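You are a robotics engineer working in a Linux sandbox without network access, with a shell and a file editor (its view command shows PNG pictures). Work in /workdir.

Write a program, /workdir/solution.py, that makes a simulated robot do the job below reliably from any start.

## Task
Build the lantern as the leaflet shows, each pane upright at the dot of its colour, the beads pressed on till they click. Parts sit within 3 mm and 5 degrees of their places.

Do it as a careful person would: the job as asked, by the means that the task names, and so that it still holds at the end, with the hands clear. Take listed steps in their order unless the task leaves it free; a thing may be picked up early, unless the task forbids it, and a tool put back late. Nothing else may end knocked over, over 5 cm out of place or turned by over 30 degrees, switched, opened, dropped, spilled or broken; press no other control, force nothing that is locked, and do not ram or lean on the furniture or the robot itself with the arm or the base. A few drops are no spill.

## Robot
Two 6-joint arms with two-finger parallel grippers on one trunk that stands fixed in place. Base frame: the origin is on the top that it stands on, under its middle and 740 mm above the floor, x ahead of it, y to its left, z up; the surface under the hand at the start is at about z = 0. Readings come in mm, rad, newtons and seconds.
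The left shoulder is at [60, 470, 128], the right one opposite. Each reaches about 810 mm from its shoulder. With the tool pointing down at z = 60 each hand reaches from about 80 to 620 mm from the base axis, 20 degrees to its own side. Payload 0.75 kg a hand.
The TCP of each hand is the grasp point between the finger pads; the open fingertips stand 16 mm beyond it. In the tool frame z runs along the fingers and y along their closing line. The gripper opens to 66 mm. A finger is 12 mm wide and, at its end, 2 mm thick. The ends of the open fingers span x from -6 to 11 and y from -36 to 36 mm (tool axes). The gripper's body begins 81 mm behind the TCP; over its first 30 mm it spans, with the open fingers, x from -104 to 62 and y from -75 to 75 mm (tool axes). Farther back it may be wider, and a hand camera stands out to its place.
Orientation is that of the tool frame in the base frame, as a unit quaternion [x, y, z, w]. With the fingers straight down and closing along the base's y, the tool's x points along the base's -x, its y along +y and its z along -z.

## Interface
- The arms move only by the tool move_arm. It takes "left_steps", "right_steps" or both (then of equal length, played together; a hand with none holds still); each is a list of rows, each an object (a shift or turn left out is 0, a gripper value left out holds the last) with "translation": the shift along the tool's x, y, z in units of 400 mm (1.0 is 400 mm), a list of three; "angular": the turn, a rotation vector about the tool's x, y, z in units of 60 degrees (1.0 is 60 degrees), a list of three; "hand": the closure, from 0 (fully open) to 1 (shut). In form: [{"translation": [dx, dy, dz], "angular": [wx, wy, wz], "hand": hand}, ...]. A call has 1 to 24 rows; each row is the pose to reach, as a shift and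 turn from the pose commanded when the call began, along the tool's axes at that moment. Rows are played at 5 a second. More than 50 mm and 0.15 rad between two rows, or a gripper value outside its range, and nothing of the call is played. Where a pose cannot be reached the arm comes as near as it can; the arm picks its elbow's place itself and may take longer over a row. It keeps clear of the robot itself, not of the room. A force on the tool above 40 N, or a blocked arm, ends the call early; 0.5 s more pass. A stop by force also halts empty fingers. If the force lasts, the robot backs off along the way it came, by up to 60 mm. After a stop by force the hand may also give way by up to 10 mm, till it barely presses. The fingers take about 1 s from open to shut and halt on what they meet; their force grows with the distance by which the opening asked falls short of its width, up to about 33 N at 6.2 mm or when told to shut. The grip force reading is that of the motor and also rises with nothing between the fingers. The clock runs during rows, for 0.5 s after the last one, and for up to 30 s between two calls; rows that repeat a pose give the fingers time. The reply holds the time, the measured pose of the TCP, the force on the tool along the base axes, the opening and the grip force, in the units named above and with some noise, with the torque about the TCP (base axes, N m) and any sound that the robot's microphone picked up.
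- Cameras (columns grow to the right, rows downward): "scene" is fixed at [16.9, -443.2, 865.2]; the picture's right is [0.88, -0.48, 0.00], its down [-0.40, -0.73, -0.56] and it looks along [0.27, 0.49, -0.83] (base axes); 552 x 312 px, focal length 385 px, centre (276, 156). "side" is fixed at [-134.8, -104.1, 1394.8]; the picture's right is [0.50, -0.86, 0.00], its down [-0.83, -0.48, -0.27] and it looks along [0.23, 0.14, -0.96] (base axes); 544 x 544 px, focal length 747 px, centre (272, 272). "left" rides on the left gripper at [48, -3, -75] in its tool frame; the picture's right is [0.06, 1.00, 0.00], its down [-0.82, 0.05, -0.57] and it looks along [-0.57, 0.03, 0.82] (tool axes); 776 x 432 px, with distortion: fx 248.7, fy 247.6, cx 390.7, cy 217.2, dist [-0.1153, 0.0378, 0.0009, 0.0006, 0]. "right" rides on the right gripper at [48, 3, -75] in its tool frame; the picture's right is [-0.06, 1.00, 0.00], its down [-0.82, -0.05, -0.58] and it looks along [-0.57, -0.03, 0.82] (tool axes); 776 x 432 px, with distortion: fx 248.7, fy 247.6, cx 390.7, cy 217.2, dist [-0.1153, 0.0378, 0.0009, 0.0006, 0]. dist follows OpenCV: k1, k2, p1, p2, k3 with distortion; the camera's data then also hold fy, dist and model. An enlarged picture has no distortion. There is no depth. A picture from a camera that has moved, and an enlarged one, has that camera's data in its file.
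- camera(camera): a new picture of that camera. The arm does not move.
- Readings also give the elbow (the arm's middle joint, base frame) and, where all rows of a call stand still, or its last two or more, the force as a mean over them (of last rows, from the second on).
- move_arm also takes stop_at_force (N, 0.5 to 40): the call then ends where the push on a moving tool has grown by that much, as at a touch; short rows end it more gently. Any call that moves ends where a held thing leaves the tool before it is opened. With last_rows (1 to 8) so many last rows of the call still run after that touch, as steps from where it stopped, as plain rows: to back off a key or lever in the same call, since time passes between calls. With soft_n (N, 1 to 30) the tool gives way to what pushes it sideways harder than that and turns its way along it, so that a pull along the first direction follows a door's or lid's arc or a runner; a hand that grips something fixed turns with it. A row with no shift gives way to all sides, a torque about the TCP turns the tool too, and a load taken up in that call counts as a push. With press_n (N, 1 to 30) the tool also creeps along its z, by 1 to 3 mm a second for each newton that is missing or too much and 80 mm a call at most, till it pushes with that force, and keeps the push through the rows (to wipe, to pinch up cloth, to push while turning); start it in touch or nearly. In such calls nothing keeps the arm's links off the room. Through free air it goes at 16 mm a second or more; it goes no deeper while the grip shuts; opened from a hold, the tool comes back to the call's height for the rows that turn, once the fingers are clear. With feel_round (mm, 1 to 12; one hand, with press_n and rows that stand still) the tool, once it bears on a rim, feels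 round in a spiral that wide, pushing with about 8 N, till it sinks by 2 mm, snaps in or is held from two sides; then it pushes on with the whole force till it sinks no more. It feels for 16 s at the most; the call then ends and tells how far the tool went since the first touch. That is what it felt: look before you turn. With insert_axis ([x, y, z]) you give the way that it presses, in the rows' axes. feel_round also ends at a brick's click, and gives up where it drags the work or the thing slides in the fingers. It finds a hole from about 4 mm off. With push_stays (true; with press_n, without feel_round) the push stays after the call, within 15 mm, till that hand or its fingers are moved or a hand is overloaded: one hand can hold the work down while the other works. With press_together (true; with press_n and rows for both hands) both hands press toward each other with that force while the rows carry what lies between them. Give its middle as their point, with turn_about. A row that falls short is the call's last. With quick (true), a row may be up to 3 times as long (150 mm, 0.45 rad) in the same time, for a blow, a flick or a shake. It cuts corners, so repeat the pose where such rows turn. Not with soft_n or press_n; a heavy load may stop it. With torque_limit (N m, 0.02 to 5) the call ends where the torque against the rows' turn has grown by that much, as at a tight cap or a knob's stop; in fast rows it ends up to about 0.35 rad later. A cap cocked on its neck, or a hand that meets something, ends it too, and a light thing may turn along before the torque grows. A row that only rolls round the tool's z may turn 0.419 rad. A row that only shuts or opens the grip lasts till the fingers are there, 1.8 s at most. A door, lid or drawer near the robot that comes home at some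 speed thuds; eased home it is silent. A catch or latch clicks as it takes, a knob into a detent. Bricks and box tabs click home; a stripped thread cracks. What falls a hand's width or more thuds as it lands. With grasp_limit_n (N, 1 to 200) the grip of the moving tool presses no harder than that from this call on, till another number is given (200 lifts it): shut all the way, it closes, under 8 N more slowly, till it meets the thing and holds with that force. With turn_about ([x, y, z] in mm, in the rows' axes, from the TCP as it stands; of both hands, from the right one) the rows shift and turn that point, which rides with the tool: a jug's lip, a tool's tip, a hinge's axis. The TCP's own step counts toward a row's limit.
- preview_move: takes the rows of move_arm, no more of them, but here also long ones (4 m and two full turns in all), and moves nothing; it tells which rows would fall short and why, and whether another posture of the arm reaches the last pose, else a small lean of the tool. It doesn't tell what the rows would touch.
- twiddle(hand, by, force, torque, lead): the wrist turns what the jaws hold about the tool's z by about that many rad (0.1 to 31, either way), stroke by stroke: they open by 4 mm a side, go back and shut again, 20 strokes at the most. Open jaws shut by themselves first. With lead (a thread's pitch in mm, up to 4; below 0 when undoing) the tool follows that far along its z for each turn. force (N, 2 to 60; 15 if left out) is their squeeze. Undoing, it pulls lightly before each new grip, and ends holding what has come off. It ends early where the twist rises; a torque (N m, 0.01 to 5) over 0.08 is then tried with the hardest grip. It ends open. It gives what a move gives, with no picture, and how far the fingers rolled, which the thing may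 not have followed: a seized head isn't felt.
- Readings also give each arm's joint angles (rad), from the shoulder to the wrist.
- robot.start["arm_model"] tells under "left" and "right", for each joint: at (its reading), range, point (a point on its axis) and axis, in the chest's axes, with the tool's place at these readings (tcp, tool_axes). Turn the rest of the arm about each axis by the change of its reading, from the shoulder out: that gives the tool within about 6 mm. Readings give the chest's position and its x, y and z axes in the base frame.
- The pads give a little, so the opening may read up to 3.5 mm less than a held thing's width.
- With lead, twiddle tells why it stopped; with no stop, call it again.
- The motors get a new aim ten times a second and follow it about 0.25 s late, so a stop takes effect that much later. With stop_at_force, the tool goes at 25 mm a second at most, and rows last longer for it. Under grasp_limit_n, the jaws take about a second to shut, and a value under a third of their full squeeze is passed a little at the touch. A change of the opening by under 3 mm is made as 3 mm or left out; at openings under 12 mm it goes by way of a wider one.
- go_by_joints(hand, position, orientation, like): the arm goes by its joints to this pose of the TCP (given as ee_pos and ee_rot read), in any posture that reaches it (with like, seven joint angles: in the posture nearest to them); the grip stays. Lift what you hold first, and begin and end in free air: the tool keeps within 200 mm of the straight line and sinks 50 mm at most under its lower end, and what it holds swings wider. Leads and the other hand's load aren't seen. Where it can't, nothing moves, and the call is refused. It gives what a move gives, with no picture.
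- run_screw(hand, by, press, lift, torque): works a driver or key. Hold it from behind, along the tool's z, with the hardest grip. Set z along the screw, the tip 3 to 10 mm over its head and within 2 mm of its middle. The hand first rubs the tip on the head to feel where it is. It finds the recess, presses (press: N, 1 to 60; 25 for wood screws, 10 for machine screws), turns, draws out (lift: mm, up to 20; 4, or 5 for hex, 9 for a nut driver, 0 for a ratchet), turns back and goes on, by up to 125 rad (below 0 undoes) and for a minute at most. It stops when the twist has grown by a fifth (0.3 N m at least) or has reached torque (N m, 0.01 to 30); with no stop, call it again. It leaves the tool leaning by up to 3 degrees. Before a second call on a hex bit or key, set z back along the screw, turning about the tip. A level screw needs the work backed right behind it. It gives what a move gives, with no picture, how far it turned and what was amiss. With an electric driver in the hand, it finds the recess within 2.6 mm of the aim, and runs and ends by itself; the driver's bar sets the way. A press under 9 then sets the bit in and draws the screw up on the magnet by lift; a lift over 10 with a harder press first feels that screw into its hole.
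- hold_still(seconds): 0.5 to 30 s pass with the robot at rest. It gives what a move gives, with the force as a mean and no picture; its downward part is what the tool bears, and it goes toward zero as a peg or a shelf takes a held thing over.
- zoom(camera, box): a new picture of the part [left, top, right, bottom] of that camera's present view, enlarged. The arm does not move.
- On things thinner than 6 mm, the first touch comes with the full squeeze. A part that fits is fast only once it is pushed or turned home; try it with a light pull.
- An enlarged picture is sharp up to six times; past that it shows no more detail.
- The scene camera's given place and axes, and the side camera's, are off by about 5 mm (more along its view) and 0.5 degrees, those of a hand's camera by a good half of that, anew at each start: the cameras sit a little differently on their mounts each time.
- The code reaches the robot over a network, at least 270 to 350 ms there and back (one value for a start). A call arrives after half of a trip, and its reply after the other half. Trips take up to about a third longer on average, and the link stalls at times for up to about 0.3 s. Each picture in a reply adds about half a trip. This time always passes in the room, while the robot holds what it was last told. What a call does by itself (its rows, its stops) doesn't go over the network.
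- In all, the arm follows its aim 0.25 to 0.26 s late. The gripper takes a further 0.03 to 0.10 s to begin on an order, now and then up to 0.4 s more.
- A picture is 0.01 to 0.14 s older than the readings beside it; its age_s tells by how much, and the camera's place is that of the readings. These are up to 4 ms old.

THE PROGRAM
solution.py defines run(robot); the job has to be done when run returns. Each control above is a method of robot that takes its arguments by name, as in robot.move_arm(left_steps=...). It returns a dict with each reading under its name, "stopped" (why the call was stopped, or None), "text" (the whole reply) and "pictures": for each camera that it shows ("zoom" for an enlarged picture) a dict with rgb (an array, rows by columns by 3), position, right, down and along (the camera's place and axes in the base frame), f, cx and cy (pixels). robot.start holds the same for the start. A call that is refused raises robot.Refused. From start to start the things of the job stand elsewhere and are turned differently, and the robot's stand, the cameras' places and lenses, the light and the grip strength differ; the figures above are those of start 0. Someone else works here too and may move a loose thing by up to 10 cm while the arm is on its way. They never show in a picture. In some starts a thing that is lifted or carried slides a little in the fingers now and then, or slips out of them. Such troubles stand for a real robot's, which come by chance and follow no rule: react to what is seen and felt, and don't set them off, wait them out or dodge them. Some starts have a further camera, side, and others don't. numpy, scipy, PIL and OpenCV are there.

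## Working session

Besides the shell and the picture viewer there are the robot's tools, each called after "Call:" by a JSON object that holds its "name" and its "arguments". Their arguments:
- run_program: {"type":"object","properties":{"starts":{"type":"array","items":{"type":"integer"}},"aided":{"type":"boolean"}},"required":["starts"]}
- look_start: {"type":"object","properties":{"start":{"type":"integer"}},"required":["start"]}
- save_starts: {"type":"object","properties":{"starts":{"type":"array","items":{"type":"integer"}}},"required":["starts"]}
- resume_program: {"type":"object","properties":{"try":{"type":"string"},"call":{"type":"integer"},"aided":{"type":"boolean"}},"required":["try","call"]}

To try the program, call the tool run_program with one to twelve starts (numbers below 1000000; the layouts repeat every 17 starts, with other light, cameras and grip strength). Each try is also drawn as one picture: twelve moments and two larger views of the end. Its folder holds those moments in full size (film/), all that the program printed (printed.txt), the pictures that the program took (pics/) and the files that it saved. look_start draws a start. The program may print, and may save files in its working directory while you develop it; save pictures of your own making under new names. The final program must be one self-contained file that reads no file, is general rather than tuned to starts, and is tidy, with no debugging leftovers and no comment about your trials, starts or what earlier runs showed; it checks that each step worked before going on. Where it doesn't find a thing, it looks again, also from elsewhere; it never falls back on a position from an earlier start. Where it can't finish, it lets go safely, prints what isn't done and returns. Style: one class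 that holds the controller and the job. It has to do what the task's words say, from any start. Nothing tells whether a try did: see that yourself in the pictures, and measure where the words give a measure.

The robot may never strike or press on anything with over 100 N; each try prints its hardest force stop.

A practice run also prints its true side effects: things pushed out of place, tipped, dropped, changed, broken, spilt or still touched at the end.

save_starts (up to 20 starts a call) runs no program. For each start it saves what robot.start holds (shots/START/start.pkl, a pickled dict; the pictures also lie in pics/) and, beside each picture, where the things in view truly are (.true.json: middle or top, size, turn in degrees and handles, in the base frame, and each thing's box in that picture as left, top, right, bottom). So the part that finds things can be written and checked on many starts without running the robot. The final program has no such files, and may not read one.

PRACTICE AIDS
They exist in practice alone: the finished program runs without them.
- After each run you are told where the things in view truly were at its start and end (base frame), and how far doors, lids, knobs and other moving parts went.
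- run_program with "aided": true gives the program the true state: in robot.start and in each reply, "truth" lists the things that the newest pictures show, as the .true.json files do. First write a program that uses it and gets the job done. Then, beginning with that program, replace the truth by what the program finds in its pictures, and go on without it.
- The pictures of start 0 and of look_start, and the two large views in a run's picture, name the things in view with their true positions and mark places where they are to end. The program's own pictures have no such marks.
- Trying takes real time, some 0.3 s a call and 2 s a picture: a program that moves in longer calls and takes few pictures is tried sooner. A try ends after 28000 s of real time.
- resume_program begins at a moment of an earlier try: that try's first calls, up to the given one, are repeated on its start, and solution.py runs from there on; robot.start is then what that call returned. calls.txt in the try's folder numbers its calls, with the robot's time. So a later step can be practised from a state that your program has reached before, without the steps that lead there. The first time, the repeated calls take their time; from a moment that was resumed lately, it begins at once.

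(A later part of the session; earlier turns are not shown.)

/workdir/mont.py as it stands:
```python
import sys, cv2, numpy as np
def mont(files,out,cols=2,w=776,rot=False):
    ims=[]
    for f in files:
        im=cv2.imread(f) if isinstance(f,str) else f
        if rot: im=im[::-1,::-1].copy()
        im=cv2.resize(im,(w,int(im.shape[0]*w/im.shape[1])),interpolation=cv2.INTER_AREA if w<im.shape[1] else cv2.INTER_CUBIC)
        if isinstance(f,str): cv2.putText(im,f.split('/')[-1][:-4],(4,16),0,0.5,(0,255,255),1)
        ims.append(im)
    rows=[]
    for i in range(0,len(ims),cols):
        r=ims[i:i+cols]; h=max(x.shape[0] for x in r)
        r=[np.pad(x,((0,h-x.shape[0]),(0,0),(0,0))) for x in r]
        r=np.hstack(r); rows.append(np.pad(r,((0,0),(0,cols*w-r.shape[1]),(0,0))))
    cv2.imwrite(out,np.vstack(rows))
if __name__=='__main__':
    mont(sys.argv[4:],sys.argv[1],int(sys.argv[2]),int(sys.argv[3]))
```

Call:
{"name": "run_program", "arguments": {"starts": [64,54,60,52,56,68,72,74,76,78,82,84]}}

```text
start 64: the program ran to its end; ended at 909 s after 336 calls; force stops 2, the hardest at 40 N; side effects: lantern light on the floor; picture: runs/039_start64/film.png
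truly, at the start (base frame, mm): lantern base middle [467.0, -24.0, 62.0], turned -2.0 degrees; battery tea light middle [339.0, 387.0, 18.0], turned -174.0 degrees; grooved post middle [214.0, 211.0, 45.0], turned -10.0 degrees; grooved post middle [312.0, 41.0, 45.0], turned -136.0 degrees; grooved post middle [389.0, 570.0, 45.0], turned -46.0 degrees; grooved post middle [511.0, 383.0, 45.0], turned -6.0 degrees; lantern pane middle [340.0, -138.0, 51.0], turned 2.0 degrees; lantern pane middle [343.0, -241.0, 51.0], turned 2.0 degrees; lantern pane middle [339.0, -91.0, 51.0], turned 2.0 degrees; lantern pane middle [341.0, -191.0, 51.0], turned 2.0 degrees; lantern roof middle [419.0, 234.0, 21.0], turned -91.0 degrees; cap bead middle [128.0, -62.0, 9.0], turned -28.0 degrees; cap bead middle [120.0, -13.0, 9.0], turned -11.0 degrees; cap bead middle [326.0, 124.0, 9.0], turned -81.0 degrees; cap bead middle [212.0, -20.0, 9.0], turned -34.0 degrees; slotted block middle [341.0, -164.0, 11.0], turned -88.0 degrees
truly, at the end (base frame, mm): lantern base middle [490.0, 465.0, 74.0], turned 139.0 degrees; battery tea light middle [50.0, 910.0, -727.0], turned -103.0 degrees; grooved post middle [214.0, 211.0, 45.0], turned -10.0 degrees; grooved post middle [300.0, 18.0, 45.0], turned 179.0 degrees; grooved post middle [160.0, 76.0, 45.0], turned 89.0 degrees; grooved post middle [564.0, 478.0, 12.0], turned 34.0 degrees; lantern pane middle [340.0, -138.0, 51.0], turned 2.0 degrees; lantern pane middle [343.0, -241.0, 51.0], turned 2.0 degrees; lantern pane middle [339.0, -91.0, 51.0], turned 2.0 degrees; lantern pane middle [341.0, -191.0, 51.0], turned 2.0 degrees; lantern roof middle [419.0, 234.0, 21.0], turned -91.0 degrees; cap bead middle [128.0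, -62.0, 9.0], turned -28.0 degrees; cap bead middle [120.0, -13.0, 9.0], turned -11.0 degrees; cap bead middle [326.0, 124.0, 9.0], turned -81.0 degrees; cap bead middle [212.0, -20.0, 9.0], turned -34.0 degrees
Looking again, as the left arm didn't get where it was sent.
Looking again, as the left arm was stopped on its way.
Looking again, as the left arm was stopped on its way.
Looking again, as the left arm didn't get where it was sent.
Looking again, as the post or the base isn't where it should be.
Looking again, as the post or the base isn't where it should be.
Stopped, as the post or the base isn't where it should be. Not fitted: post, post, post, post, green pane, blue pane, red pane, yellow pane, roof, bead, bead, bead, bead.

start 54: the program ran to its end; ended at 2300 s after 1081 calls; force stops 0; side effects: none; picture: runs/039_start54/film.png
truly, at the start (base frame, mm): lantern base middle [187.0, 47.0, 62.0], turned -23.0 degrees; battery tea light middle [464.0, -26.0, 18.0], turned 8.0 degrees; grooved post middle [354.0, 102.0, 45.0], turned 95.0 degrees; grooved post middle [390.0, 9.0, 45.0], turned 165.0 degrees; grooved post middle [229.0, 211.0, 45.0], turned 80.0 degrees; grooved post middle [300.0, 112.0, 45.0], turned 71.0 degrees; lantern pane middle [303.0, -229.0, 51.0], turned 23.0 degrees; lantern pane middle [343.0, -324.0, 51.0], turned 23.0 degrees; lantern pane middle [284.0, -186.0, 51.0], turned 23.0 degrees; lantern pane middle [323.0, -278.0, 51.0], turned 23.0 degrees; lantern roof middle [308.0, 387.0, 21.0], turned 109.0 degrees; cap bead middle [154.0, -111.0, 9.0], turned 81.0 degrees; cap bead middle [154.0, -73.0, 9.0], turned 61.0 degrees; cap bead middle [300.0, -65.0, 9.0], turned -166.0 degrees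; cap bead middle [227.0, -90.0, 9.0], turned 134.0 degrees; slotted block middle [313.0, -254.0, 11.0], turned -67.0 degrees
truly, at the end (base frame, mm): lantern base middle [184.0, 43.0, 62.0], turned -20.0 degrees; battery tea light middle [184.0, 42.0, 38.0], turned -41.0 degrees; grooved post middle [130.0, 18.0, 65.0], turned 66.0 degrees; grooved post middle [159.0, 97.0, 65.0], turned -23.0 degrees; grooved post middle [238.0, 68.0, 65.0], turned -20.0 degrees; grooved post middle [209.0, -11.0, 65.0], turned -110.0 degrees; lantern pane middle [198.0, 81.0, 65.0], turned 161.0 degrees; lantern pane middle [144.0, 57.0, 65.0], turned -109.0 degrees; lantern pane middle [223.0, 28.0, 65.0], turned -110.0 degrees; lantern pane middle [169.0, 3.0, 65.0], turned -20.0 degrees; lantern roof middle [184.0, 42.0, 131.0], turned -110.0 degrees; cap bead middle [238.0, 68.0, 125.0], turned 32.0 degrees; cap bead middle [209.0, -11.0, 125.0], turned 18.0 degrees; cap bead middle [159.0, 97.0, 125.0], turned 178.0 degrees; cap bead middle [130.0, 18.0, 125.0], turned 49.0 degrees; slotted block middle [315.0, -259.0, 11.0], turned -67.0 degrees
Looking again, as no hand can bring a pane to its place.
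Looking again, as no hand can bring a pane to its place.
Looking again, as no hand can bring a pane to its place.
Looking again, as the bead isn't where it was.
The lantern is built.

start 60: the program ran to its end; ended at 1582 s after 757 calls; force stops 0; side effects: none; picture: runs/039_start60/film.png
truly, at the start (base frame, mm): lantern base middle [297.0, -87.0, 62.0], turned 96.0 degrees; battery tea light middle [68.0, 86.0, 18.0], turned -156.0 degrees; grooved post middle [436.0, 385.0, 45.0], turned 32.0 degrees; grooved post middle [300.0, 257.0, 45.0], turned 160.0 degrees; grooved post middle [262.0, 106.0, 45.0], turned -78.0 degrees; grooved post middle [89.0, -117.0, 45.0], turned 175.0 degrees; lantern pane middle [331.0, -297.0, 51.0], turned 5.0 degrees; lantern pane middle [341.0, -400.0, 51.0], turned 5.0 degrees; lantern pane middle [327.0, -250.0, 51.0], turned 5.0 degrees; lantern pane middle [336.0, -350.0, 51.0], turned 5.0 degrees; lantern roof middle [159.0, 302.0, 21.0], turned 76.0 degrees; cap bead middle [45.0, -82.0, 9.0], turned -149.0 degrees; cap bead middle [45.0, -185.0, 9.0], turned 73.0 degrees; cap bead middle [245.0, -203.0, 9.0], turned 111.0 degrees; cap bead middle [111.0, -273.0, 9.0], turned -9.0 degrees; leaflet middle [565.0, 35.0, 133.0], turned -89.0 degrees
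truly, at the end (base frame, mm): lantern base middle [296.0, -87.0, 62.0], turned 96.0 degrees; battery tea light middle [297.0, -86.0, 38.0], turned -165.0 degrees; grooved post middle [342.0, -124.0, 65.0], turned -82.0 degrees; grooved post middle [259.0, -133.0, 65.0], turned -85.0 degrees; grooved post middle [334.0, -40.0, 65.0], turned -175.0 degrees; grooved post middle [250.0, -49.0, 65.0], turned -83.0 degrees; lantern pane middle [255.0, -91.0, 65.0], turned -85.0 degrees; lantern pane middle [300.0, -129.0, 65.0], turned -174.0 degrees; lantern pane middle [292.0, -44.0, 65.0], turned -174.0 degrees; lantern pane middle [338.0, -83.0, 65.0], turned -85.0 degrees; lantern roof middle [297.0, -87.0, 131.0], turned -84.0 degrees; cap bead middle [342.0, -124.0, 125.0], turned -158.0 degrees; cap bead middle [334.0, -41.0, 125.0], turned -75.0 degrees; cap bead middle [259.0, -133.0, 125.0], turned -137.0 degrees; cap bead middle [250.0, -49.0, 125.0], turned 15.0 degrees; slotted block middle [333.0, -316.0, 11.0], turned -85.0 degrees
The lantern is built.

start 52: the program ran to its end; ended at 1571 s after 780 calls; force stops 0; side effects: none; picture: runs/039_start52/film.png
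truly, at the start (base frame, mm): lantern base middle [370.0, -48.0, 62.0], turned 165.0 degrees; battery tea light middle [104.0, 27.0, 18.0], turned 174.0 degrees; grooved post middle [157.0, -27.0, 45.0], turned 104.0 degrees; grooved post middle [331.0, 222.0, 45.0], turned 179.0 degrees; grooved post middle [99.0, 82.0, 45.0], turned 111.0 degrees; grooved post middle [225.0, 110.0, 45.0], turned -28.0 degrees; lantern pane middle [368.0, -238.0, 51.0], turned -23.0 degrees; lantern pane middle [328.0, -333.0, 51.0], turned -23.0 degrees; lantern pane middle [386.0, -194.0, 51.0], turned -23.0 degrees; lantern pane middle [347.0, -287.0, 51.0], turned -23.0 degrees; lantern roof middle [535.0, 275.0, 21.0], turned 175.0 degrees; cap bead middle [54.0, -143.0, 9.0], turned 136.0 degrees; cap bead middle [129.0, -117.0, 9.0], turned -74.0 degrees; cap bead middle [266.0, -127.0, 9.0], turned 50.0 degrees; cap bead middle [161.0, -252.0, 9.0], turned 68.0 degrees; slotted block middle [357.0, -262.0, 11.0], turned -113.0 degrees
truly, at the end (base frame, mm): lantern base middle [370.0, -47.0, 62.0], turned 166.0 degrees; battery tea light middle [369.0, -46.0, 38.0], turned -78.0 degrees; grooved post middle [400.0, -98.0, 65.0], turned -12.0 degrees; grooved post middle [421.0, -16.0, 65.0], turned -102.0 degrees; grooved post middle [319.0, -78.0, 65.0], turned 76.0 degrees; grooved post middle [339.0, 4.0, 65.0], turned -10.0 degrees; lantern pane middle [359.0, -88.0, 65.0], turned -14.0 degrees; lantern pane middle [410.0, -57.0, 65.0], turned -104.0 degrees; lantern pane middle [330.0, -37.0, 65.0], turned -105.0 degrees; lantern pane middle [380.0, -6.0, 65.0], turned -14.0 degrees; lantern roof middle [370.0, -46.0, 131.0], turned 166.0 degrees; cap bead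 middle [339.0, 4.0, 125.0], turned 173.0 degrees; cap bead middle [319.0, -77.0, 125.0], turned -167.0 degrees; cap bead middle [421.0, -16.0, 125.0], turned 3.0 degrees; cap bead middle [401.0, -98.0, 125.0], turned -32.0 degrees; slotted block middle [354.0, -267.0, 11.0], turned -113.0 degrees
Looking again, as the bead isn't where it was.
The lantern is built.

start 56: the program ran to its end; ended at 2104 s after 958 calls; force stops 0; side effects: none; picture: runs/039_start56/film.png
truly, at the start (base frame, mm): lantern base middle [155.0, 49.0, 62.0], turned -164.0 degrees; battery tea light middle [408.0, 200.0, 18.0], turned 138.0 degrees; grooved post middle [312.0, 66.0, 45.0], turned 156.0 degrees; grooved post middle [296.0, 121.0, 45.0], turned -109.0 degrees; grooved post middle [261.0, 194.0, 45.0], turned -92.0 degrees; grooved post middle [421.0, 74.0, 45.0], turned -3.0 degrees; lantern pane middle [455.0, -85.0, 51.0], turned -27.0 degrees; lantern pane middle [409.0, -177.0, 51.0], turned -27.0 degrees; lantern pane middle [477.0, -43.0, 51.0], turned -27.0 degrees; lantern pane middle [432.0, -132.0, 51.0], turned -27.0 degrees; lantern roof middle [405.0, 443.0, 21.0], turned -52.0 degrees; cap bead middle [140.0, -75.0, 9.0], turned -54.0 degrees; cap bead middle [114.0, -131.0, 9.0], turned 110.0 degrees; cap bead middle [309.0, -83.0, 9.0], turned 178.0 degrees; cap bead middle [154.0, -136.0, 9.0], turned 165.0 degrees; slotted block middle [443.0, -108.0, 11.0], turned -117.0 degrees
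truly, at the end (base frame, mm): lantern base middle [158.0, 48.0, 62.0], turned -163.0 degrees; battery tea light middle [158.0, 48.0, 38.0], turned -56.0 degrees; grooved post middle [106.0, 76.0, 65.0], turned 16.0 degrees; grooved post middle [130.0, -4.0, 65.0], turned -76.0 degrees; grooved post middle [210.0, 20.0, 65.0], turned -160.0 degrees; grooved post middle [186.0, 100.0, 65.0], turned -160.0 degrees; lantern pane middle [170.0, 7.0, 65.0], turned 17.0 degrees; lantern pane middle [198.0, 60.0, 65.0], turned -74.0 degrees; lantern pane middle [118.0, 35.0, 65.0], turned 108.0 degrees; lantern pane middle [145.0, 87.0, 65.0], turned -163.0 degrees; lantern roof middle [158.0, 47.0, 131.0], turned 17.0 degrees; cap bead middle [210.0, 20.0, 125.0], turned -108.0 degrees; cap bead middle [186.0, 101.0, 125.0], turned 103.0 degrees; cap bead middle [106.0, 76.0, 125.0], turned -166.0 degrees; cap bead middle [130.0, -4.0, 125.0], turned 58.0 degrees
Looking again, as the pane or the base isn't where it should be.
The lantern is built.

start 68: the program ran to its end; ended at 3067 s after 1524 calls; force stops 0; side effects: lantern bead4 is still touched; picture: runs/039_start68/film.png
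truly, at the start (base frame, mm): lantern base middle [320.0, 52.0, 62.0], turned 156.0 degrees; battery tea light middle [261.0, 356.0, 18.0], turned 102.0 degrees; grooved post middle [165.0, 96.0, 45.0], turned -75.0 degrees; grooved post middle [85.0, 229.0, 45.0], turned 174.0 degrees; grooved post middle [268.0, 280.0, 45.0], turned 59.0 degrees; grooved post middle [344.0, 208.0, 45.0], turned -125.0 degrees; lantern pane middle [238.0, -161.0, 51.0], turned -5.0 degrees; lantern pane middle [228.0, -263.0, 51.0], turned -5.0 degrees; lantern pane middle [242.0, -114.0, 51.0], turned -5.0 degrees; lantern pane middle [233.0, -214.0, 51.0], turned -5.0 degrees; lantern roof middle [357.0, 515.0, 21.0], turned 36.0 degrees; cap bead middle [140.0, 6.0, 9.0], turned -158.0 degrees; cap bead middle [86.0, -159.0, 9.0], turned -105.0 degrees; cap bead middle [124.0, -33.0, 9.0], turned -102.0 degrees; cap bead middle [193.0, -39.0, 9.0], turned -4.0 degrees; leaflet middle [564.0, 3.0, 133.0], turned -85.0 degrees
truly, at the end (base frame, mm): lantern base middle [320.0, 52.0, 62.0], turned 155.0 degrees; battery tea light middle [320.0, 53.0, 38.0], turned -71.0 degrees; grooved post middle [375.0, 73.0, 65.0], turned -119.0 degrees; grooved post middle [264.0, 31.0, 65.0], turned 158.0 degrees; grooved post middle [299.0, 108.0, 65.0], turned 66.0 degrees; grooved post middle [340.0, -3.0, 65.0], turned -25.0 degrees; lantern pane middle [303.0, 14.0, 65.0], turned -25.0 degrees; lantern pane middle [358.0, 35.0, 65.0], turned -114.0 degrees; lantern pane middle [281.0, 70.0, 65.0], turned -115.0 degrees; lantern pane middle [337.0, 91.0, 65.0], turned 156.0 degrees; lantern roof middle [319.0, 53.0, 131.0], turned -115.0 degrees; cap bead middle [140.0, 6.0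, 9.0], turned -158.0 degrees; cap bead middle [86.0, -159.0, 9.0], turned -105.0 degrees; cap bead middle [124.0, -33.0, 9.0], turned -102.0 degrees; cap bead middle [301.0, 472.0, 347.0], turned -24.0 degrees; glue stick lid middle [600.0, 610.0, 76.0], turned -40.0 degrees
Looking again, as the roof isn't where it was.
Looking again, as the fingers missed the bead.
Looking again, as the fingers missed the bead.
Looking again, as the fingers missed the bead.
Stopped, as the bead doesn't go into its place. Not fitted: bead, bead, bead, bead.
The left hand finds no room to set the bead down.

start 72: the program ran to its end; ended at 1773 s after 856 calls; force stops 0; side effects: none; picture: runs/039_start72/film.png
truly, at the start (base frame, mm): lantern base middle [95.0, 269.0, 62.0], turned 61.0 degrees; battery tea light middle [295.0, 130.0, 18.0], turned -118.0 degrees; grooved post middle [180.0, -42.0, 45.0], turned -25.0 degrees; grooved post middle [324.0, -34.0, 45.0], turned 83.0 degrees; grooved post middle [206.0, 15.0, 45.0], turned 59.0 degrees; grooved post middle [248.0, -95.0, 45.0], turned -111.0 degrees; lantern pane middle [369.0, -186.0, 51.0], turned -15.0 degrees; lantern pane middle [342.0, -285.0, 51.0], turned -15.0 degrees; lantern pane middle [381.0, -141.0, 51.0], turned -15.0 degrees; lantern pane middle [355.0, -237.0, 51.0], turned -15.0 degrees; lantern roof middle [356.0, 288.0, 21.0], turned 68.0 degrees; cap bead middle [79.0, -206.0, 9.0], turned 66.0 degrees; cap bead middle [242.0, -194.0, 9.0], turned -98.0 degrees; cap bead middle [327.0, -76.0, 9.0], turned -143.0 degrees; cap bead middle [240.0, -268.0, 9.0], turned 23.0 degrees; slotted block middle [362.0, -212.0, 11.0], turned -105.0 degrees
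truly, at the end (base frame, mm): lantern base middle [96.0, 268.0, 62.0], turned 61.0 degrees; battery tea light middle [96.0, 268.0, 38.0], turned -163.0 degrees; grooved post middle [39.0, 252.0, 65.0], turned 61.0 degrees; grooved post middle [80.0, 326.0, 65.0], turned 56.0 degrees; grooved post middle [112.0, 211.0, 65.0], turned -120.0 degrees; grooved post middle [153.0, 284.0, 65.0], turned 65.0 degrees; lantern pane middle [59.0, 289.0, 65.0], turned 61.0 degrees; lantern pane middle [75.0, 231.0, 65.0], turned 151.0 degrees; lantern pane middle [116.0, 304.0, 65.0], turned 151.0 degrees; lantern pane middle [133.0, 247.0, 65.0], turned -120.0 degrees; lantern roof middle [96.0, 269.0, 131.0], turned 151.0 degrees; cap bead middle [39.0, 252.0, 125.0], turned -114.0 degrees; cap bead middle [112.0, 211.0, 125.0], turned -97.0 degrees; cap bead middle [80.0, 326.0, 125.0], turned 137.0 degrees; cap bead middle [153.0, 284.0, 125.0], turned 23.0 degrees; glue stick lid middle [600.0, 460.0, 76.0], turned -40.0 degrees
The lantern is built.

start 74: the program ran to its end; ended at 2881 s after 1430 calls; force stops 0; side effects: none; picture: runs/039_start74/film.png
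truly, at the start (base frame, mm): lantern base middle [358.0, 186.0, 62.0], turned 75.0 degrees; battery tea light middle [418.0, 355.0, 18.0], turned -68.0 degrees; grooved post middle [413.0, 297.0, 45.0], turned -63.0 degrees; grooved post middle [87.0, 195.0, 45.0], turned 97.0 degrees; grooved post middle [123.0, 73.0, 45.0], turned -106.0 degrees; grooved post middle [396.0, 31.0, 45.0], turned 174.0 degrees; lantern pane middle [369.0, -139.0, 51.0], turned -10.0 degrees; lantern pane middle [352.0, -241.0, 51.0], turned -10.0 degrees; lantern pane middle [377.0, -93.0, 51.0], turned -10.0 degrees; lantern pane middle [360.0, -191.0, 51.0], turned -10.0 degrees; lantern roof middle [372.0, 591.0, 21.0], turned -67.0 degrees; cap bead middle [158.0, 112.0, 9.0], turned -179.0 degrees; cap bead middle [173.0, 41.0, 9.0], turned -109.0 degrees; cap bead middle [227.0, 83.0, 9.0], turned -65.0 degrees; cap bead middle [298.0, -1.0, 9.0], turned -155.0 degrees; slotted block middle [365.0, -165.0, 11.0], turned -100.0 degrees
truly, at the end (base frame, mm): lantern base middle [349.0, 183.0, 62.0], turned 89.0 degrees; battery tea light middle [349.0, 182.0, 38.0], turned -145.0 degrees; grooved post middle [390.0, 140.0, 65.0], turned 89.0 degrees; grooved post middle [392.0, 224.0, 65.0], turned 89.0 degrees; grooved post middle [308.0, 226.0, 65.0], turned -1.0 degrees; grooved post middle [306.0, 142.0, 65.0], turned -95.0 degrees; lantern pane middle [307.0, 184.0, 65.0], turned 89.0 degrees; lantern pane middle [348.0, 140.0, 65.0], turned -1.0 degrees; lantern pane middle [350.0, 225.0, 65.0], turned 179.0 degrees; lantern pane middle [391.0, 182.0, 65.0], turned -92.0 degrees; lantern roof middle [349.0, 183.0, 131.0], turned -1.0 degrees; cap bead middle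 [392.0, 224.0, 125.0], turned 9.0 degrees; cap bead middle [390.0, 140.0, 125.0], turned 27.0 degrees; cap bead middle [306.0, 142.0, 125.0], turned -18.0 degrees; cap bead middle [308.0, 226.0, 125.0], turned -141.0 degrees
The lantern is built.

start 76: the program ran to its end; ended at 520 s after 225 calls; force stops 0; side effects: none; picture: runs/039_start76/film.png
truly, at the start (base frame, mm): lantern base middle [251.0, 19.0, 62.0], turned -88.0 degrees; battery tea light middle [332.0, 171.0, 18.0], turned -59.0 degrees; grooved post middle [436.0, 58.0, 45.0], turned 178.0 degrees; grooved post middle [427.0, 149.0, 45.0], turned 122.0 degrees; grooved post middle [211.0, 319.0, 45.0], turned 41.0 degrees; grooved post middle [379.0, 31.0, 45.0], turned 104.0 degrees; lantern pane middle [417.0, -154.0, 51.0], turned -33.0 degrees; lantern pane middle [361.0, -240.0, 51.0], turned -33.0 degrees; lantern pane middle [443.0, -114.0, 51.0], turned -33.0 degrees; lantern pane middle [388.0, -198.0, 51.0], turned -33.0 degrees; lantern roof middle [319.0, 338.0, 21.0], turned -82.0 degrees; cap bead middle [122.0, -25.0, 9.0], turned -57.0 degrees; cap bead middle [136.0, -123.0, 9.0], turned -90.0 degrees; cap bead middle [280.0, -80.0, 9.0], turned -115.0 degrees; cap bead middle [175.0, -133.0, 9.0], turned -77.0 degrees; slotted block middle [402.0, -176.0, 11.0], turned -123.0 degrees
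truly, at the end (base frame, mm): lantern base middle [251.0, 19.0, 62.0], turned -88.0 degrees; battery tea light middle [318.0, 439.0, 18.0], turned -155.0 degrees; grooved post middle [436.0, 58.0, 45.0], turned 178.0 degrees; grooved post middle [427.0, 149.0, 45.0], turned 122.0 degrees; grooved post middle [211.0, 319.0, 45.0], turned 41.0 degrees; grooved post middle [379.0, 31.0, 45.0], turned 104.0 degrees; lantern pane middle [417.0, -154.0, 51.0], turned -33.0 degrees; lantern pane middle [361.0, -240.0, 51.0], turned -33.0 degrees; lantern pane middle [443.0, -114.0, 51.0], turned -33.0 degrees; lantern pane middle [388.0, -198.0, 51.0], turned -33.0 degrees; lantern roof middle [319.0, 338.0, 21.0], turned -82.0 degrees; cap bead middle [122.0, -25.0, 9.0], turned -57.0 degrees; cap bead middle [136.0, -123.0, 9.0], turned -90.0 degrees; cap bead middle [280.0, -80.0, 9.0], turned -115.0 degrees; cap bead middle [175.0, -133.0, 9.0], turned -77.0 degrees
Looking again, as the light has left the fingers.
Looking again, as the fingers missed the light.
Looking again, as the fingers missed the light.
Looking again, as the fingers missed the light.
Looking again, as the fingers missed the light.
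Looking again, as the fingers missed the light.
Stopped, as the fingers missed the light. Not fitted: light, post, post, post, post, green pane, blue pane, red pane, yellow pane, roof, bead, bead, bead, bead.

start 78: the program ran to its end; ended at 2962 s after 1436 calls; force stops 0; side effects: none; picture: runs/039_start78/film.png
truly, at the start (base frame, mm): lantern base middle [225.0, 78.0, 62.0], turned -10.0 degrees; battery tea light middle [82.0, -152.0, 18.0], turned 58.0 degrees; grooved post middle [162.0, -75.0, 45.0], turned -135.0 degrees; grooved post middle [97.0, -23.0, 45.0], turned -27.0 degrees; grooved post middle [-30.0, -164.0, 45.0], turned 31.0 degrees; grooved post middle [-33.0, 104.0, 45.0], turned 80.0 degrees; lantern pane middle [34.0, 209.0, 51.0], turned -169.0 degrees; lantern pane middle [14.0, 310.0, 51.0], turned -169.0 degrees; lantern pane middle [43.0, 162.0, 51.0], turned -169.0 degrees; lantern pane middle [23.0, 260.0, 51.0], turned -169.0 degrees; lantern roof middle [134.0, -270.0, 21.0], turned 2.0 degrees; cap bead middle [276.0, 218.0, 9.0], turned 145.0 degrees; cap bead middle [386.0, 148.0, 9.0], turned 12.0 degrees; cap bead middle [94.0, 69.0, 9.0], turned -146.0 degrees; cap bead middle [254.0, 291.0, 9.0], turned -57.0 degrees
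truly, at the end (base frame, mm): lantern base middle [211.0, 62.0, 62.0], turned 4.0 degrees; battery tea light middle [211.0, 61.0, 38.0], turned 105.0 degrees; grooved post middle [166.0, 101.0, 65.0], turned 94.0 degrees; grooved post middle [171.0, 17.0, 65.0], turned 94.0 degrees; grooved post middle [255.0, 22.0, 65.0], turned -86.0 degrees; grooved post middle [250.0, 106.0, 65.0], turned -86.0 degrees; lantern pane middle [208.0, 103.0, 65.0], turned 4.0 degrees; lantern pane middle [169.0, 59.0, 65.0], turned -86.0 degrees; lantern pane middle [252.0, 65.0, 65.0], turned 94.0 degrees; lantern pane middle [213.0, 20.0, 65.0], turned 4.0 degrees; lantern roof middle [211.0, 61.0, 131.0], turned 94.0 degrees; cap bead middle [256.0, 23.0, 125.0], turned 18.0 degrees; cap bead middle [166.0, 101.0, 125.0], turned -155.0 degrees; cap bead middle [250.0, 106.0, 125.0], turned 115.0 degrees; cap bead middle [172.0, 17.0, 125.0], turned 147.0 degrees
Looking again, as the fingers missed the bead.
The lantern is built.

start 82: the program ran to its end; ended at 1886 s after 884 calls; force stops 0; side effects: none; picture: runs/039_start82/film.png
truly, at the start (base frame, mm): lantern base middle [319.0, 63.0, 62.0], turned 40.0 degrees; battery tea light middle [141.0, 121.0, 18.0], turned 19.0 degrees; grooved post middle [285.0, -81.0, 45.0], turned -126.0 degrees; grooved post middle [46.0, 139.0, 45.0], turned 118.0 degrees; grooved post middle [221.0, 262.0, 45.0], turned -49.0 degrees; grooved post middle [110.0, 62.0, 45.0], turned 101.0 degrees; lantern pane middle [291.0, -244.0, 51.0], turned 14.0 degrees; lantern pane middle [316.0, -343.0, 51.0], turned 14.0 degrees; lantern pane middle [280.0, -198.0, 51.0], turned 14.0 degrees; lantern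 pane middle [304.0, -295.0, 51.0], turned 14.0 degrees; lantern roof middle [315.0, 308.0, 21.0], turned -176.0 degrees; cap bead middle [149.0, -23.0, 9.0], turned -20.0 degrees; cap bead middle [77.0, -181.0, 9.0], turned 5.0 degrees; cap bead middle [201.0, -100.0, 9.0], turned 178.0 degrees; cap bead middle [110.0, -58.0, 9.0], turned -108.0 degrees; slotted block middle [298.0, -269.0, 11.0], turned -76.0 degrees
truly, at the end (base frame, mm): lantern base middle [315.0, 65.0, 62.0], turned 38.0 degrees; battery tea light middle [315.0, 66.0, 38.0], turned 147.0 degrees; grooved post middle [307.0, 7.0, 65.0], turned 128.0 degrees; grooved post middle [256.0, 72.0, 65.0], turned 38.0 degrees; grooved post middle [374.0, 58.0, 65.0], turned -48.0 degrees; grooved post middle [322.0, 124.0, 65.0], turned 127.0 degrees; lantern pane middle [289.0, 99.0, 65.0], turned -142.0 degrees; lantern pane middle [281.0, 40.0, 65.0], turned -52.0 degrees; lantern pane middle [347.0, 91.0, 65.0], turned 127.0 degrees; lantern pane middle [341.0, 32.0, 65.0], turned -143.0 degrees; lantern roof middle [315.0, 66.0, 131.0], turned -52.0 degrees; cap bead middle [256.0, 72.0, 125.0], turned 21.0 degrees; cap bead middle [308.0, 6.0, 125.0], turned 29.0 degrees; cap bead middle [322.0, 124.0, 125.0], turned -130.0 degrees; cap bead middle [374.0, 58.0, 125.0], turned -65.0 degrees; slotted block middle [296.0, -266.0, 11.0], turned -76.0 degrees
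Looking again, as the bead isn't where it was.
The lantern is built.

start 84: the program ran to its end; ended at 1735 s after 792 calls; force stops 0; side effects: none; picture: runs/039_start84/film.png
truly, at the start (base frame, mm): lantern base middle [90.0, 223.0, 62.0], turned 0.0 degrees; battery tea light middle [457.0, 95.0, 18.0], turned -20.0 degrees; grooved post middle [364.0, 312.0, 45.0], turned 79.0 degrees; grooved post middle [154.0, 0.0, 45.0], turned 154.0 degrees; grooved post middle [475.0, 8.0, 45.0], turned 155.0 degrees; grooved post middle [331.0, -93.0, 45.0], turned 65.0 degrees; lantern pane middle [328.0, -229.0, 51.0], turned 2.0 degrees; lantern pane middle [332.0, -332.0, 51.0], turned 2.0 degrees; lantern pane middle [327.0, -182.0, 51.0], turned 2.0 degrees; lantern pane middle [330.0, -282.0, 51.0], turned 2.0 degrees; lantern roof middle [255.0, 441.0, 21.0], turned -10.0 degrees; cap bead middle [222.0, 39.0, 9.0], turned 33.0 degrees; cap bead middle [223.0, -114.0, 9.0], turned 40.0 degrees; cap bead middle [321.0, -33.0, 9.0], turned -149.0 degrees; cap bead middle [229.0, -60.0, 9.0], turned -127.0 degrees; slotted block middle [329.0, -256.0, 11.0], turned -88.0 degrees
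truly, at the end (base frame, mm): lantern base middle [90.0, 224.0, 62.0], turned -1.0 degrees; battery tea light middle [89.0, 224.0, 38.0], turned -171.0 degrees; grooved post middle [133.0, 265.0, 65.0], turned 0.0 degrees; grooved post middle [47.0, 183.0, 65.0], turned -3.0 degrees; grooved post middle [49.0, 266.0, 65.0], turned -1.0 degrees; grooved post middle [132.0, 181.0, 65.0], turned -91.0 degrees; lantern pane middle [91.0, 266.0, 65.0], turned 179.0 degrees; lantern pane middle [49.0, 224.0, 65.0], turned -91.0 degrees; lantern pane middle [133.0, 223.0, 65.0], turned -91.0 degrees; lantern pane middle [90.0, 182.0, 65.0], turned -1.0 degrees; lantern roof middle [91.0, 224.0, 131.0], turned 89.0 degrees; cap bead middle [131.0, 181.0, 125.0], turned 32.0 degrees; cap bead middle [49.0, 267.0, 125.0], turned -11.0 degrees; cap bead middle [47.0, 183.0, 125.0], turned 144.0 degrees; cap bead middle [133.0, 265.0, 125.0], turned -128.0 degrees; slotted block middle [329.0, -249.0, 11.0], turned -87.0 degrees
The lantern is built.
```

```bash
cd /workdir; cat dev/lg dev/lb; sed -n 1,140p runs/039_start64/log.txt | cut -c1-230 | grep -v CHECKPOINT | sed -n 12,110p
```

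```text
#!/bin/bash
# compact log: lg RUN [grep pattern]
grep -E "${2:-.}" /workdir/runs/$1/log.txt | sed -E 's/^\[([0-9]*) [0-9]*s\]/\1/; s/  */ /g; s/\[ /[/g; s/-0\.0\b/0/g; s/\b0\.0\b/0/g' | cut -c1-${3:-190}
#!/bin/bash
# log of one phase, terse: lb RUN FROM_PATTERN [drop pattern]
/workdir/dev/lg $1 . 400 | awk "/$2/{f=1} f" | grep -v -E "${3:-poise|CHECK}" | sed -E 's/ (ro|pa|po|li|ba)[0-9]+\/[0-9]+//g; s/ \[[-0-9., ]*\]$//; s/NOTE move_arm None//' | cut -c1-${4:-120}
[63 138s] take_stock True
[63 138s] choose light left at (336.1 389.1 0.0|0.0 0.0 0.0) tilt 50
[63 138s] choose light left at (336.1 389.1 0.0|0.0 0.0 0.0) tilt 50
[67 165s] locate light True gain 0.42 li67/174 (337.0 389.8 1.5|0.0 0.0 0.0)
[71 172s] close_on gap 4.8 force 32.9 (-24.1 0.0 25.0|-111.7 85.0 -52.2)
[81 198s] measure True part (-1.0 -0.4 -3.2|1.3 3.7 1.6) base (-0.2 -0.1 0.0|0.0 0.0 -0.1) wr [ 0.1 -0.2  0.1] S83 1:38/5:83 ba87/454 li83/195 []
[85 207s] measure True part (-0.1 0.0 0.3|-0.0 0.2 -0.0) base (-0.1 -0.2 0.0|0.0 0.0 0.0) wr [-0.2 -0.5 -0.1] S79  ba83/307 li79/101 []
[86 211s]    poise 1.5 (-0.3 -0.0 11.2|-0.0 0.1 -0.0) F 1 -2 5
[87 213s]    poise 3.0 (1.6 -1.4 12.4|-0.4 0.0 0.2) F -1 2 7
[88 216s]    poise 2.2 (-0.9 -0.9 11.9|-0.2 0.4 0.1) F -5 6 8
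[89 218s]    poise 2.2 (-1.8 0.6 10.1|-0.3 -0.2 -0.3) F 3 -6 9
[90 221s]    poise 2.4 (-2.0 0.2 10.5|-0.2 0.4 -0.0) F -2 1 9
[91 223s]    poise 2.3 (-2.0 0.4 9.9|-0.1 0.2 -0.1) F 0 -2 9
[92 225s]    sink 5.9 0 (-1.7 -0.1 10.0|-0.6 -0.2 -0.3) F 0 -4 11
[96 227s] measure True part (-0.2 0.0 -0.0|0.0 -0.1 0.0) base (0.3 -0.0 0.0|0.0 0.0 -0.1) wr [-0.2 -0.1 -0.2] S87  ba79/450 li87/100 []
[97 231s]    poise 1.4 (-1.0 0.4 9.5|-0.3 -0.1 -0.4) F -7 10 10
[98 234s]    poise 2.4 (-0.4 -1.6 11.9|-0.5 0.1 0.0) F 0 -3 13
[99 236s]    poise 1.6 (-1.0 0.0 10.4|-0.1 -0.1 -0.1) F -3 1 11
[100 239s]    poise 1.8 (-1.2 1.1 5.6|-0.3 -0.1 -0.3) F 2 -4 10
[101 241s]    poise 2.0 (-0.8 1.7 6.0|0.0 0.1 -0.1) F -3 2 8
[102 243s]    poise 1.9 (-1.1 1.4 6.2|0.1 0.1 -0.2) F 0 -2 8
[103 245s]    sink 2.2 0 (-1.6 0.7 6.1|-0.4 0.1 -0.1) F -8 12 12
[107 248s] measure True part (-0.4 0.0 0.1|-0.0 -0.2 -0.0) base (0.2 0.1 0.0|0.0 0.0 -0.5) wr [-0.1 -0.1 -0.4] S81  ba82/429 li81/96 []
[108 252s]    poise 2.4 (-2.1 1.0 5.9|0.1 -0.1 -0.0) F 0 -4 9
[109 254s]    poise 2.4 (-2.0 1.0 5.6|0.1 0.1 -0.2) F -2 -2 10
[110 257s]    poise 1.8 (-1.0 1.4 6.1|0.2 0.1 0.0) F -5 8 8
[111 259s]    poise 1.8 (-1.4 0.9 6.3|0.1 0.2 -0.0) F 0 -2 8
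[112 262s]    poise 1.4 (-1.0 0.8 6.4|0.1 0.0 -0.1) F -2 -2 7
[113 264s]    poise 6.1 (4.5 -3.5 12.8|-0.4 -0.3 0.0) F 0 1 11
[114 266s]    sink 8.8 0 (1.5 -0.6 9.8|-0.1 0.4 0.3) F 2 -1 9
[115 267s]    sink 5.8 0 (1.4 -0.4 9.3|-0.2 0.1 0.3) F -9 13 12
[119 270s] measure False part (0.0 0.0 0.0|-0.0 0.0 0.0) base (0.0 0.0 0.0|0.0 0.0 -0.0) wr [0. 0. 0.] S22 0.25:22/1:27/5:10 ba83/441 li22/104 []
[119 270s] enter False
[121 276s] insert True
[123 276s] measure False part (0.0 0.0 0.0|0.0 0.0 -0.0) base (0.0 0.0 0.0|0.0 0.0 -0.0) wr  S6  ba16/260 li6/122 []
[128 284s] measure True part (-0.0 0.0 -0.2|0.3 -0.3 0.0) base (-8.9 2.5 0.0|0.0 0.0 -2.9) wr  S76  ba31/500 li76/216 []
[128 284s]    check [-0.18 -0.11 -0.19] 0.4 False
[128 284s] check True
[128 284s] choose post left at (384.1 573.6 0.0|0.0 0.0 44.4) tilt 40
[131 300s] RAISE in travel RuntimeError("the left arm didn't get where it was sent")
[132 301s]   NOTE move_arm stopped in row 2 (left hand): the force on the tool passed its limit at 40 N (the readings are from after the stop); the commanded pose is now the measured one ['stopped in row 2 (left hand): the force o
[132 301s] RAISE in travel RuntimeError('the left arm was stopped on its way')
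[133 303s]   NOTE move_arm stopped in row 3 (left hand): the force on the tool passed its limit at 40 N (the readings are from after the stop); the commanded pose is now the measured one ['stopped in row 3 (left hand): the force o
[133 303s] RAISE in travel RuntimeError('the left arm was stopped on its way')
[135 311s]   NOTE move_arm None ['heard: thud, thud, thud']
[136 313s] RAISE in travel RuntimeError("the left arm didn't get where it was sent")
[155 348s] follow_base (490.5 473.1 0.0|0.0 0.0 140.3)
[155 348s] find leaflet 0.42@583,23
[155 348s] find block 0.26@344,-162
[155 348s] find_panes green:0.47 blue:0.56 red:0.52 yellow:0.61
[155 348s] find roof 0.48@418,237
[155 348s] try_out 0.15 (210.2 201.5 12.0|-64.3 72.3 64.3)
[155 348s] find_fallen 0 
[155 348s] find post 0.57@212,213 0.52@312,43 0.38@385,574
[155 348s] find bead 0.36@213,-19 0.32@325,126 0.30@120,-13 0.24@129,-62
[155 348s] take_stock False
[170 392s] follow_base (488.6 471.4 0.0|0.0 0.0 140.2)
[170 392s] find leaflet 0.43@583,22
[170 392s] find block 0.34@344,-162
[170 392s] find_panes green:0.49 blue:0.55 red:0.50 yellow:0.61
[170 392s] find roof 0.52@417,238
[170 392s] try_out 0.14 (210.7 201.0 12.0|-66.1 71.3 66.1)
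[170 392s] find_fallen 0 
[170 392s] find post 0.55@212,213 0.51@312,43 0.46@385,573
[170 392s] find bead 0.42@325,126 0.42@129,-62 0.43@213,-19 0.41@120,-13
[170 392s] take_stock False
[185 436s] follow_base (485.2 468.0 0.0|0.0 0.0 140.2)
[185 436s] find leaflet 0.36@583,22
[185 436s] find block 0.31@344,-162
[185 436s] find_panes green:0.52 blue:0.52 red:0.55 yellow:0.57
[185 436s] find roof 0.49@418,237
[185 436s] try_out 0.14 (382.8 562.2 12.0|-58.3 75.7 58.3)
[185 436s] find_fallen 0 
[185 436s] find post 0.44@212,212 0.44@312,44 0.55@385,573
[185 436s] find bead 0.45@326,125 0.37@213,-19 0.35@129,-61 0.29@120,-12
[185 436s] take_stock False
[185 436s] choose post left at (385.4 572.7 0.0|0.0 0.0 44.9) tilt 10
[188 456s] locate post True gain 0.62 po64/79 (385.7 572.7 1.3|0.0 0.0 44.9)
[192 464s] close_on gap 23.1 force 32.3 (-13.3 0.0 74.8|121.8 122.0 10.8)
[200 480s] measure False part (0.0 -0.0 -0.0|-0.0 -0.0 0.0) base (-0.0 0.0 0.0|0.0 0.0 0.0) wr [0. 0. 0.] S90 1:0/5:0 ba13/504 li18/124 po90/206 []
[200 480s] RAISE in line_up RuntimeError("the post or the base isn't where it should be")
[218 525s] follow_base (493.9 479.4 0.0|0.0 0.0 140.8)
[218 525s] find leaflet 0.40@584,24
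[218 525s] find block 0.26@343,-161
[218 525s] find_panes green:0.37 blue:0.39 red:0.35 yellow:0.57
[218 525s] find roof 0.37@418,237
[218 525s] try_out 0.07 (206.5 185.0 12.0|-61.2 74.1 61.2)
[218 525s] find_fallen 0 
[218 525s] find post 0.49@312,43 0.43@212,213
[218 525s] find bead 0.42@212,-19 0.39@128,-61 0.31@120,-12 0.30@325,126
[218 525s] take_stock False
[234 574s] follow_base (494.0 478.8 0.0|0.0 0.0 140.2)
[234 574s] find leaflet 0.37@583,23
[234 574s] find block 0.31@343,-162
[234 574s] find_panes green:0.56 blue:0.50 red:0.55 yellow:0.66
[234 574s] find roof 0.45@418,237
[234 574s] try_out 0.08 (209.8 186.8 12.0|-66.6 70.9 66.6)
[234 574s] find_fallen 0 
[234 574s] find post 0.63@312,43 0.41@212,213
```

View /workdir/runs/039_start64/film.png

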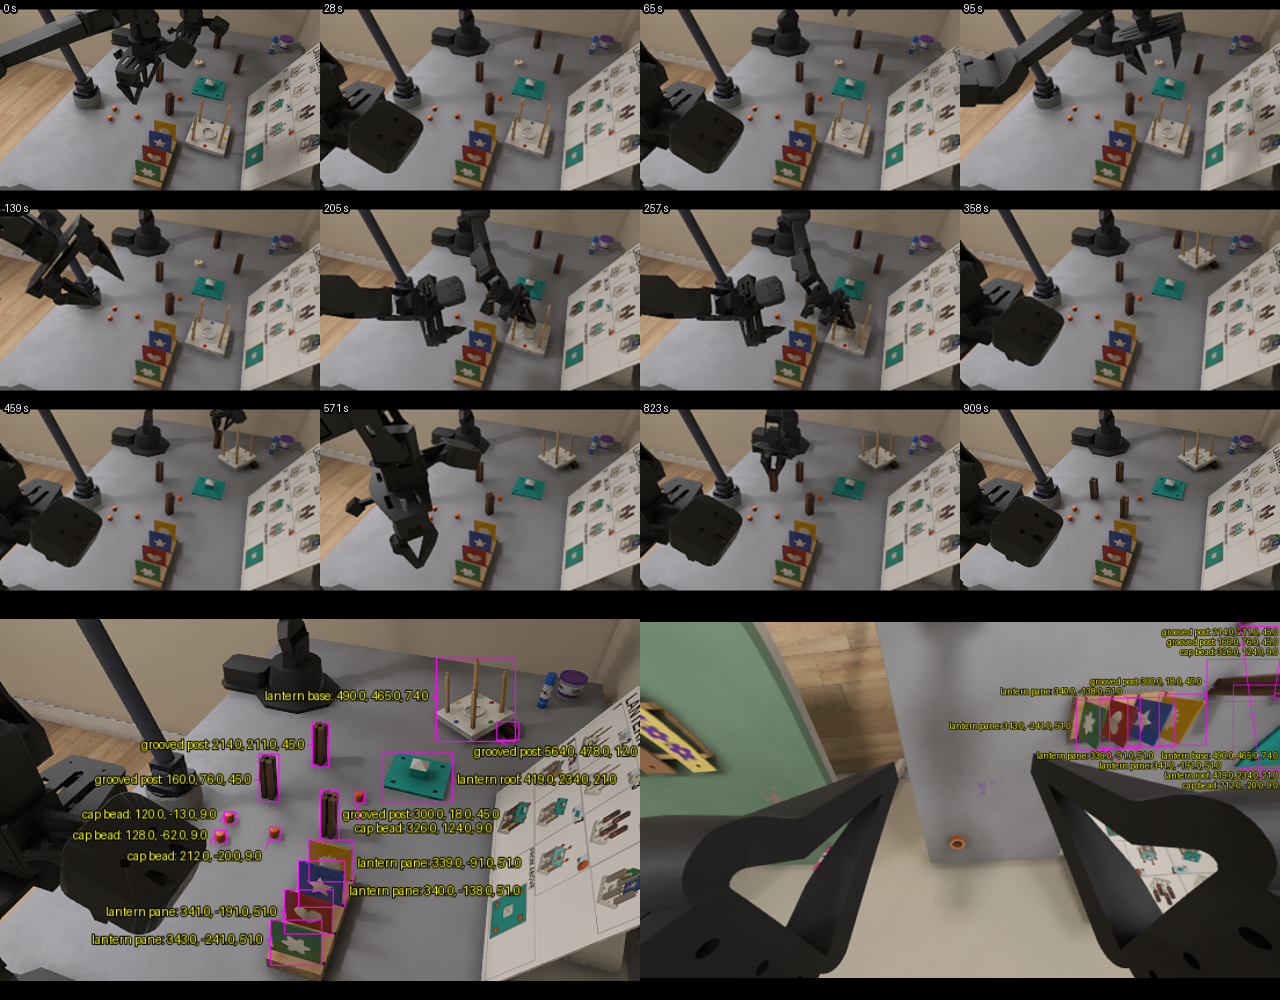

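```bash
cd /workdir; ls runs/039_start64/v*.jpg | head -30; python3 mont.py m1.png 3 620 $(ls runs/039_start64/v*.jpg | sed -n '5,19p')
```

```text
runs/039_start64/v001_locate_light.jpg
runs/039_start64/v002_measure_light.jpg
runs/039_start64/v003_measure_light.jpg
runs/039_start64/v004_measure_light.jpg
runs/039_start64/v005_measure_light.jpg
runs/039_start64/v006_measure_light.jpg
runs/039_start64/v007_measure_light.jpg
runs/039_start64/v008_measure_light.jpg
runs/039_start64/v009_measure_light.jpg
runs/039_start64/v010_measure_light.jpg
runs/039_start64/v011_measure_light.jpg
runs/039_start64/v012_measure_light.jpg
runs/039_start64/v013_measure_light.jpg
runs/039_start64/v014_measure_light.jpg
runs/039_start64/v015_measure_light.jpg
runs/039_start64/v016_measure_light.jpg
runs/039_start64/v017_measure_light.jpg
runs/039_start64/v018_stock.jpg
runs/039_start64/v019_stock.jpg
runs/039_start64/v020_stock.jpg
runs/039_start64/v021_stock.jpg
runs/039_start64/v022_stock.jpg
runs/039_start64/v023_stock.jpg
runs/039_start64/v024_stock.jpg
runs/039_start64/v025_stock.jpg
runs/039_start64/v026_stock.jpg
runs/039_start64/v027_stock.jpg
runs/039_start64/v028_stock.jpg
runs/039_start64/v029_stock.jpg
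runs/039_start64/v030_stock.jpg
```

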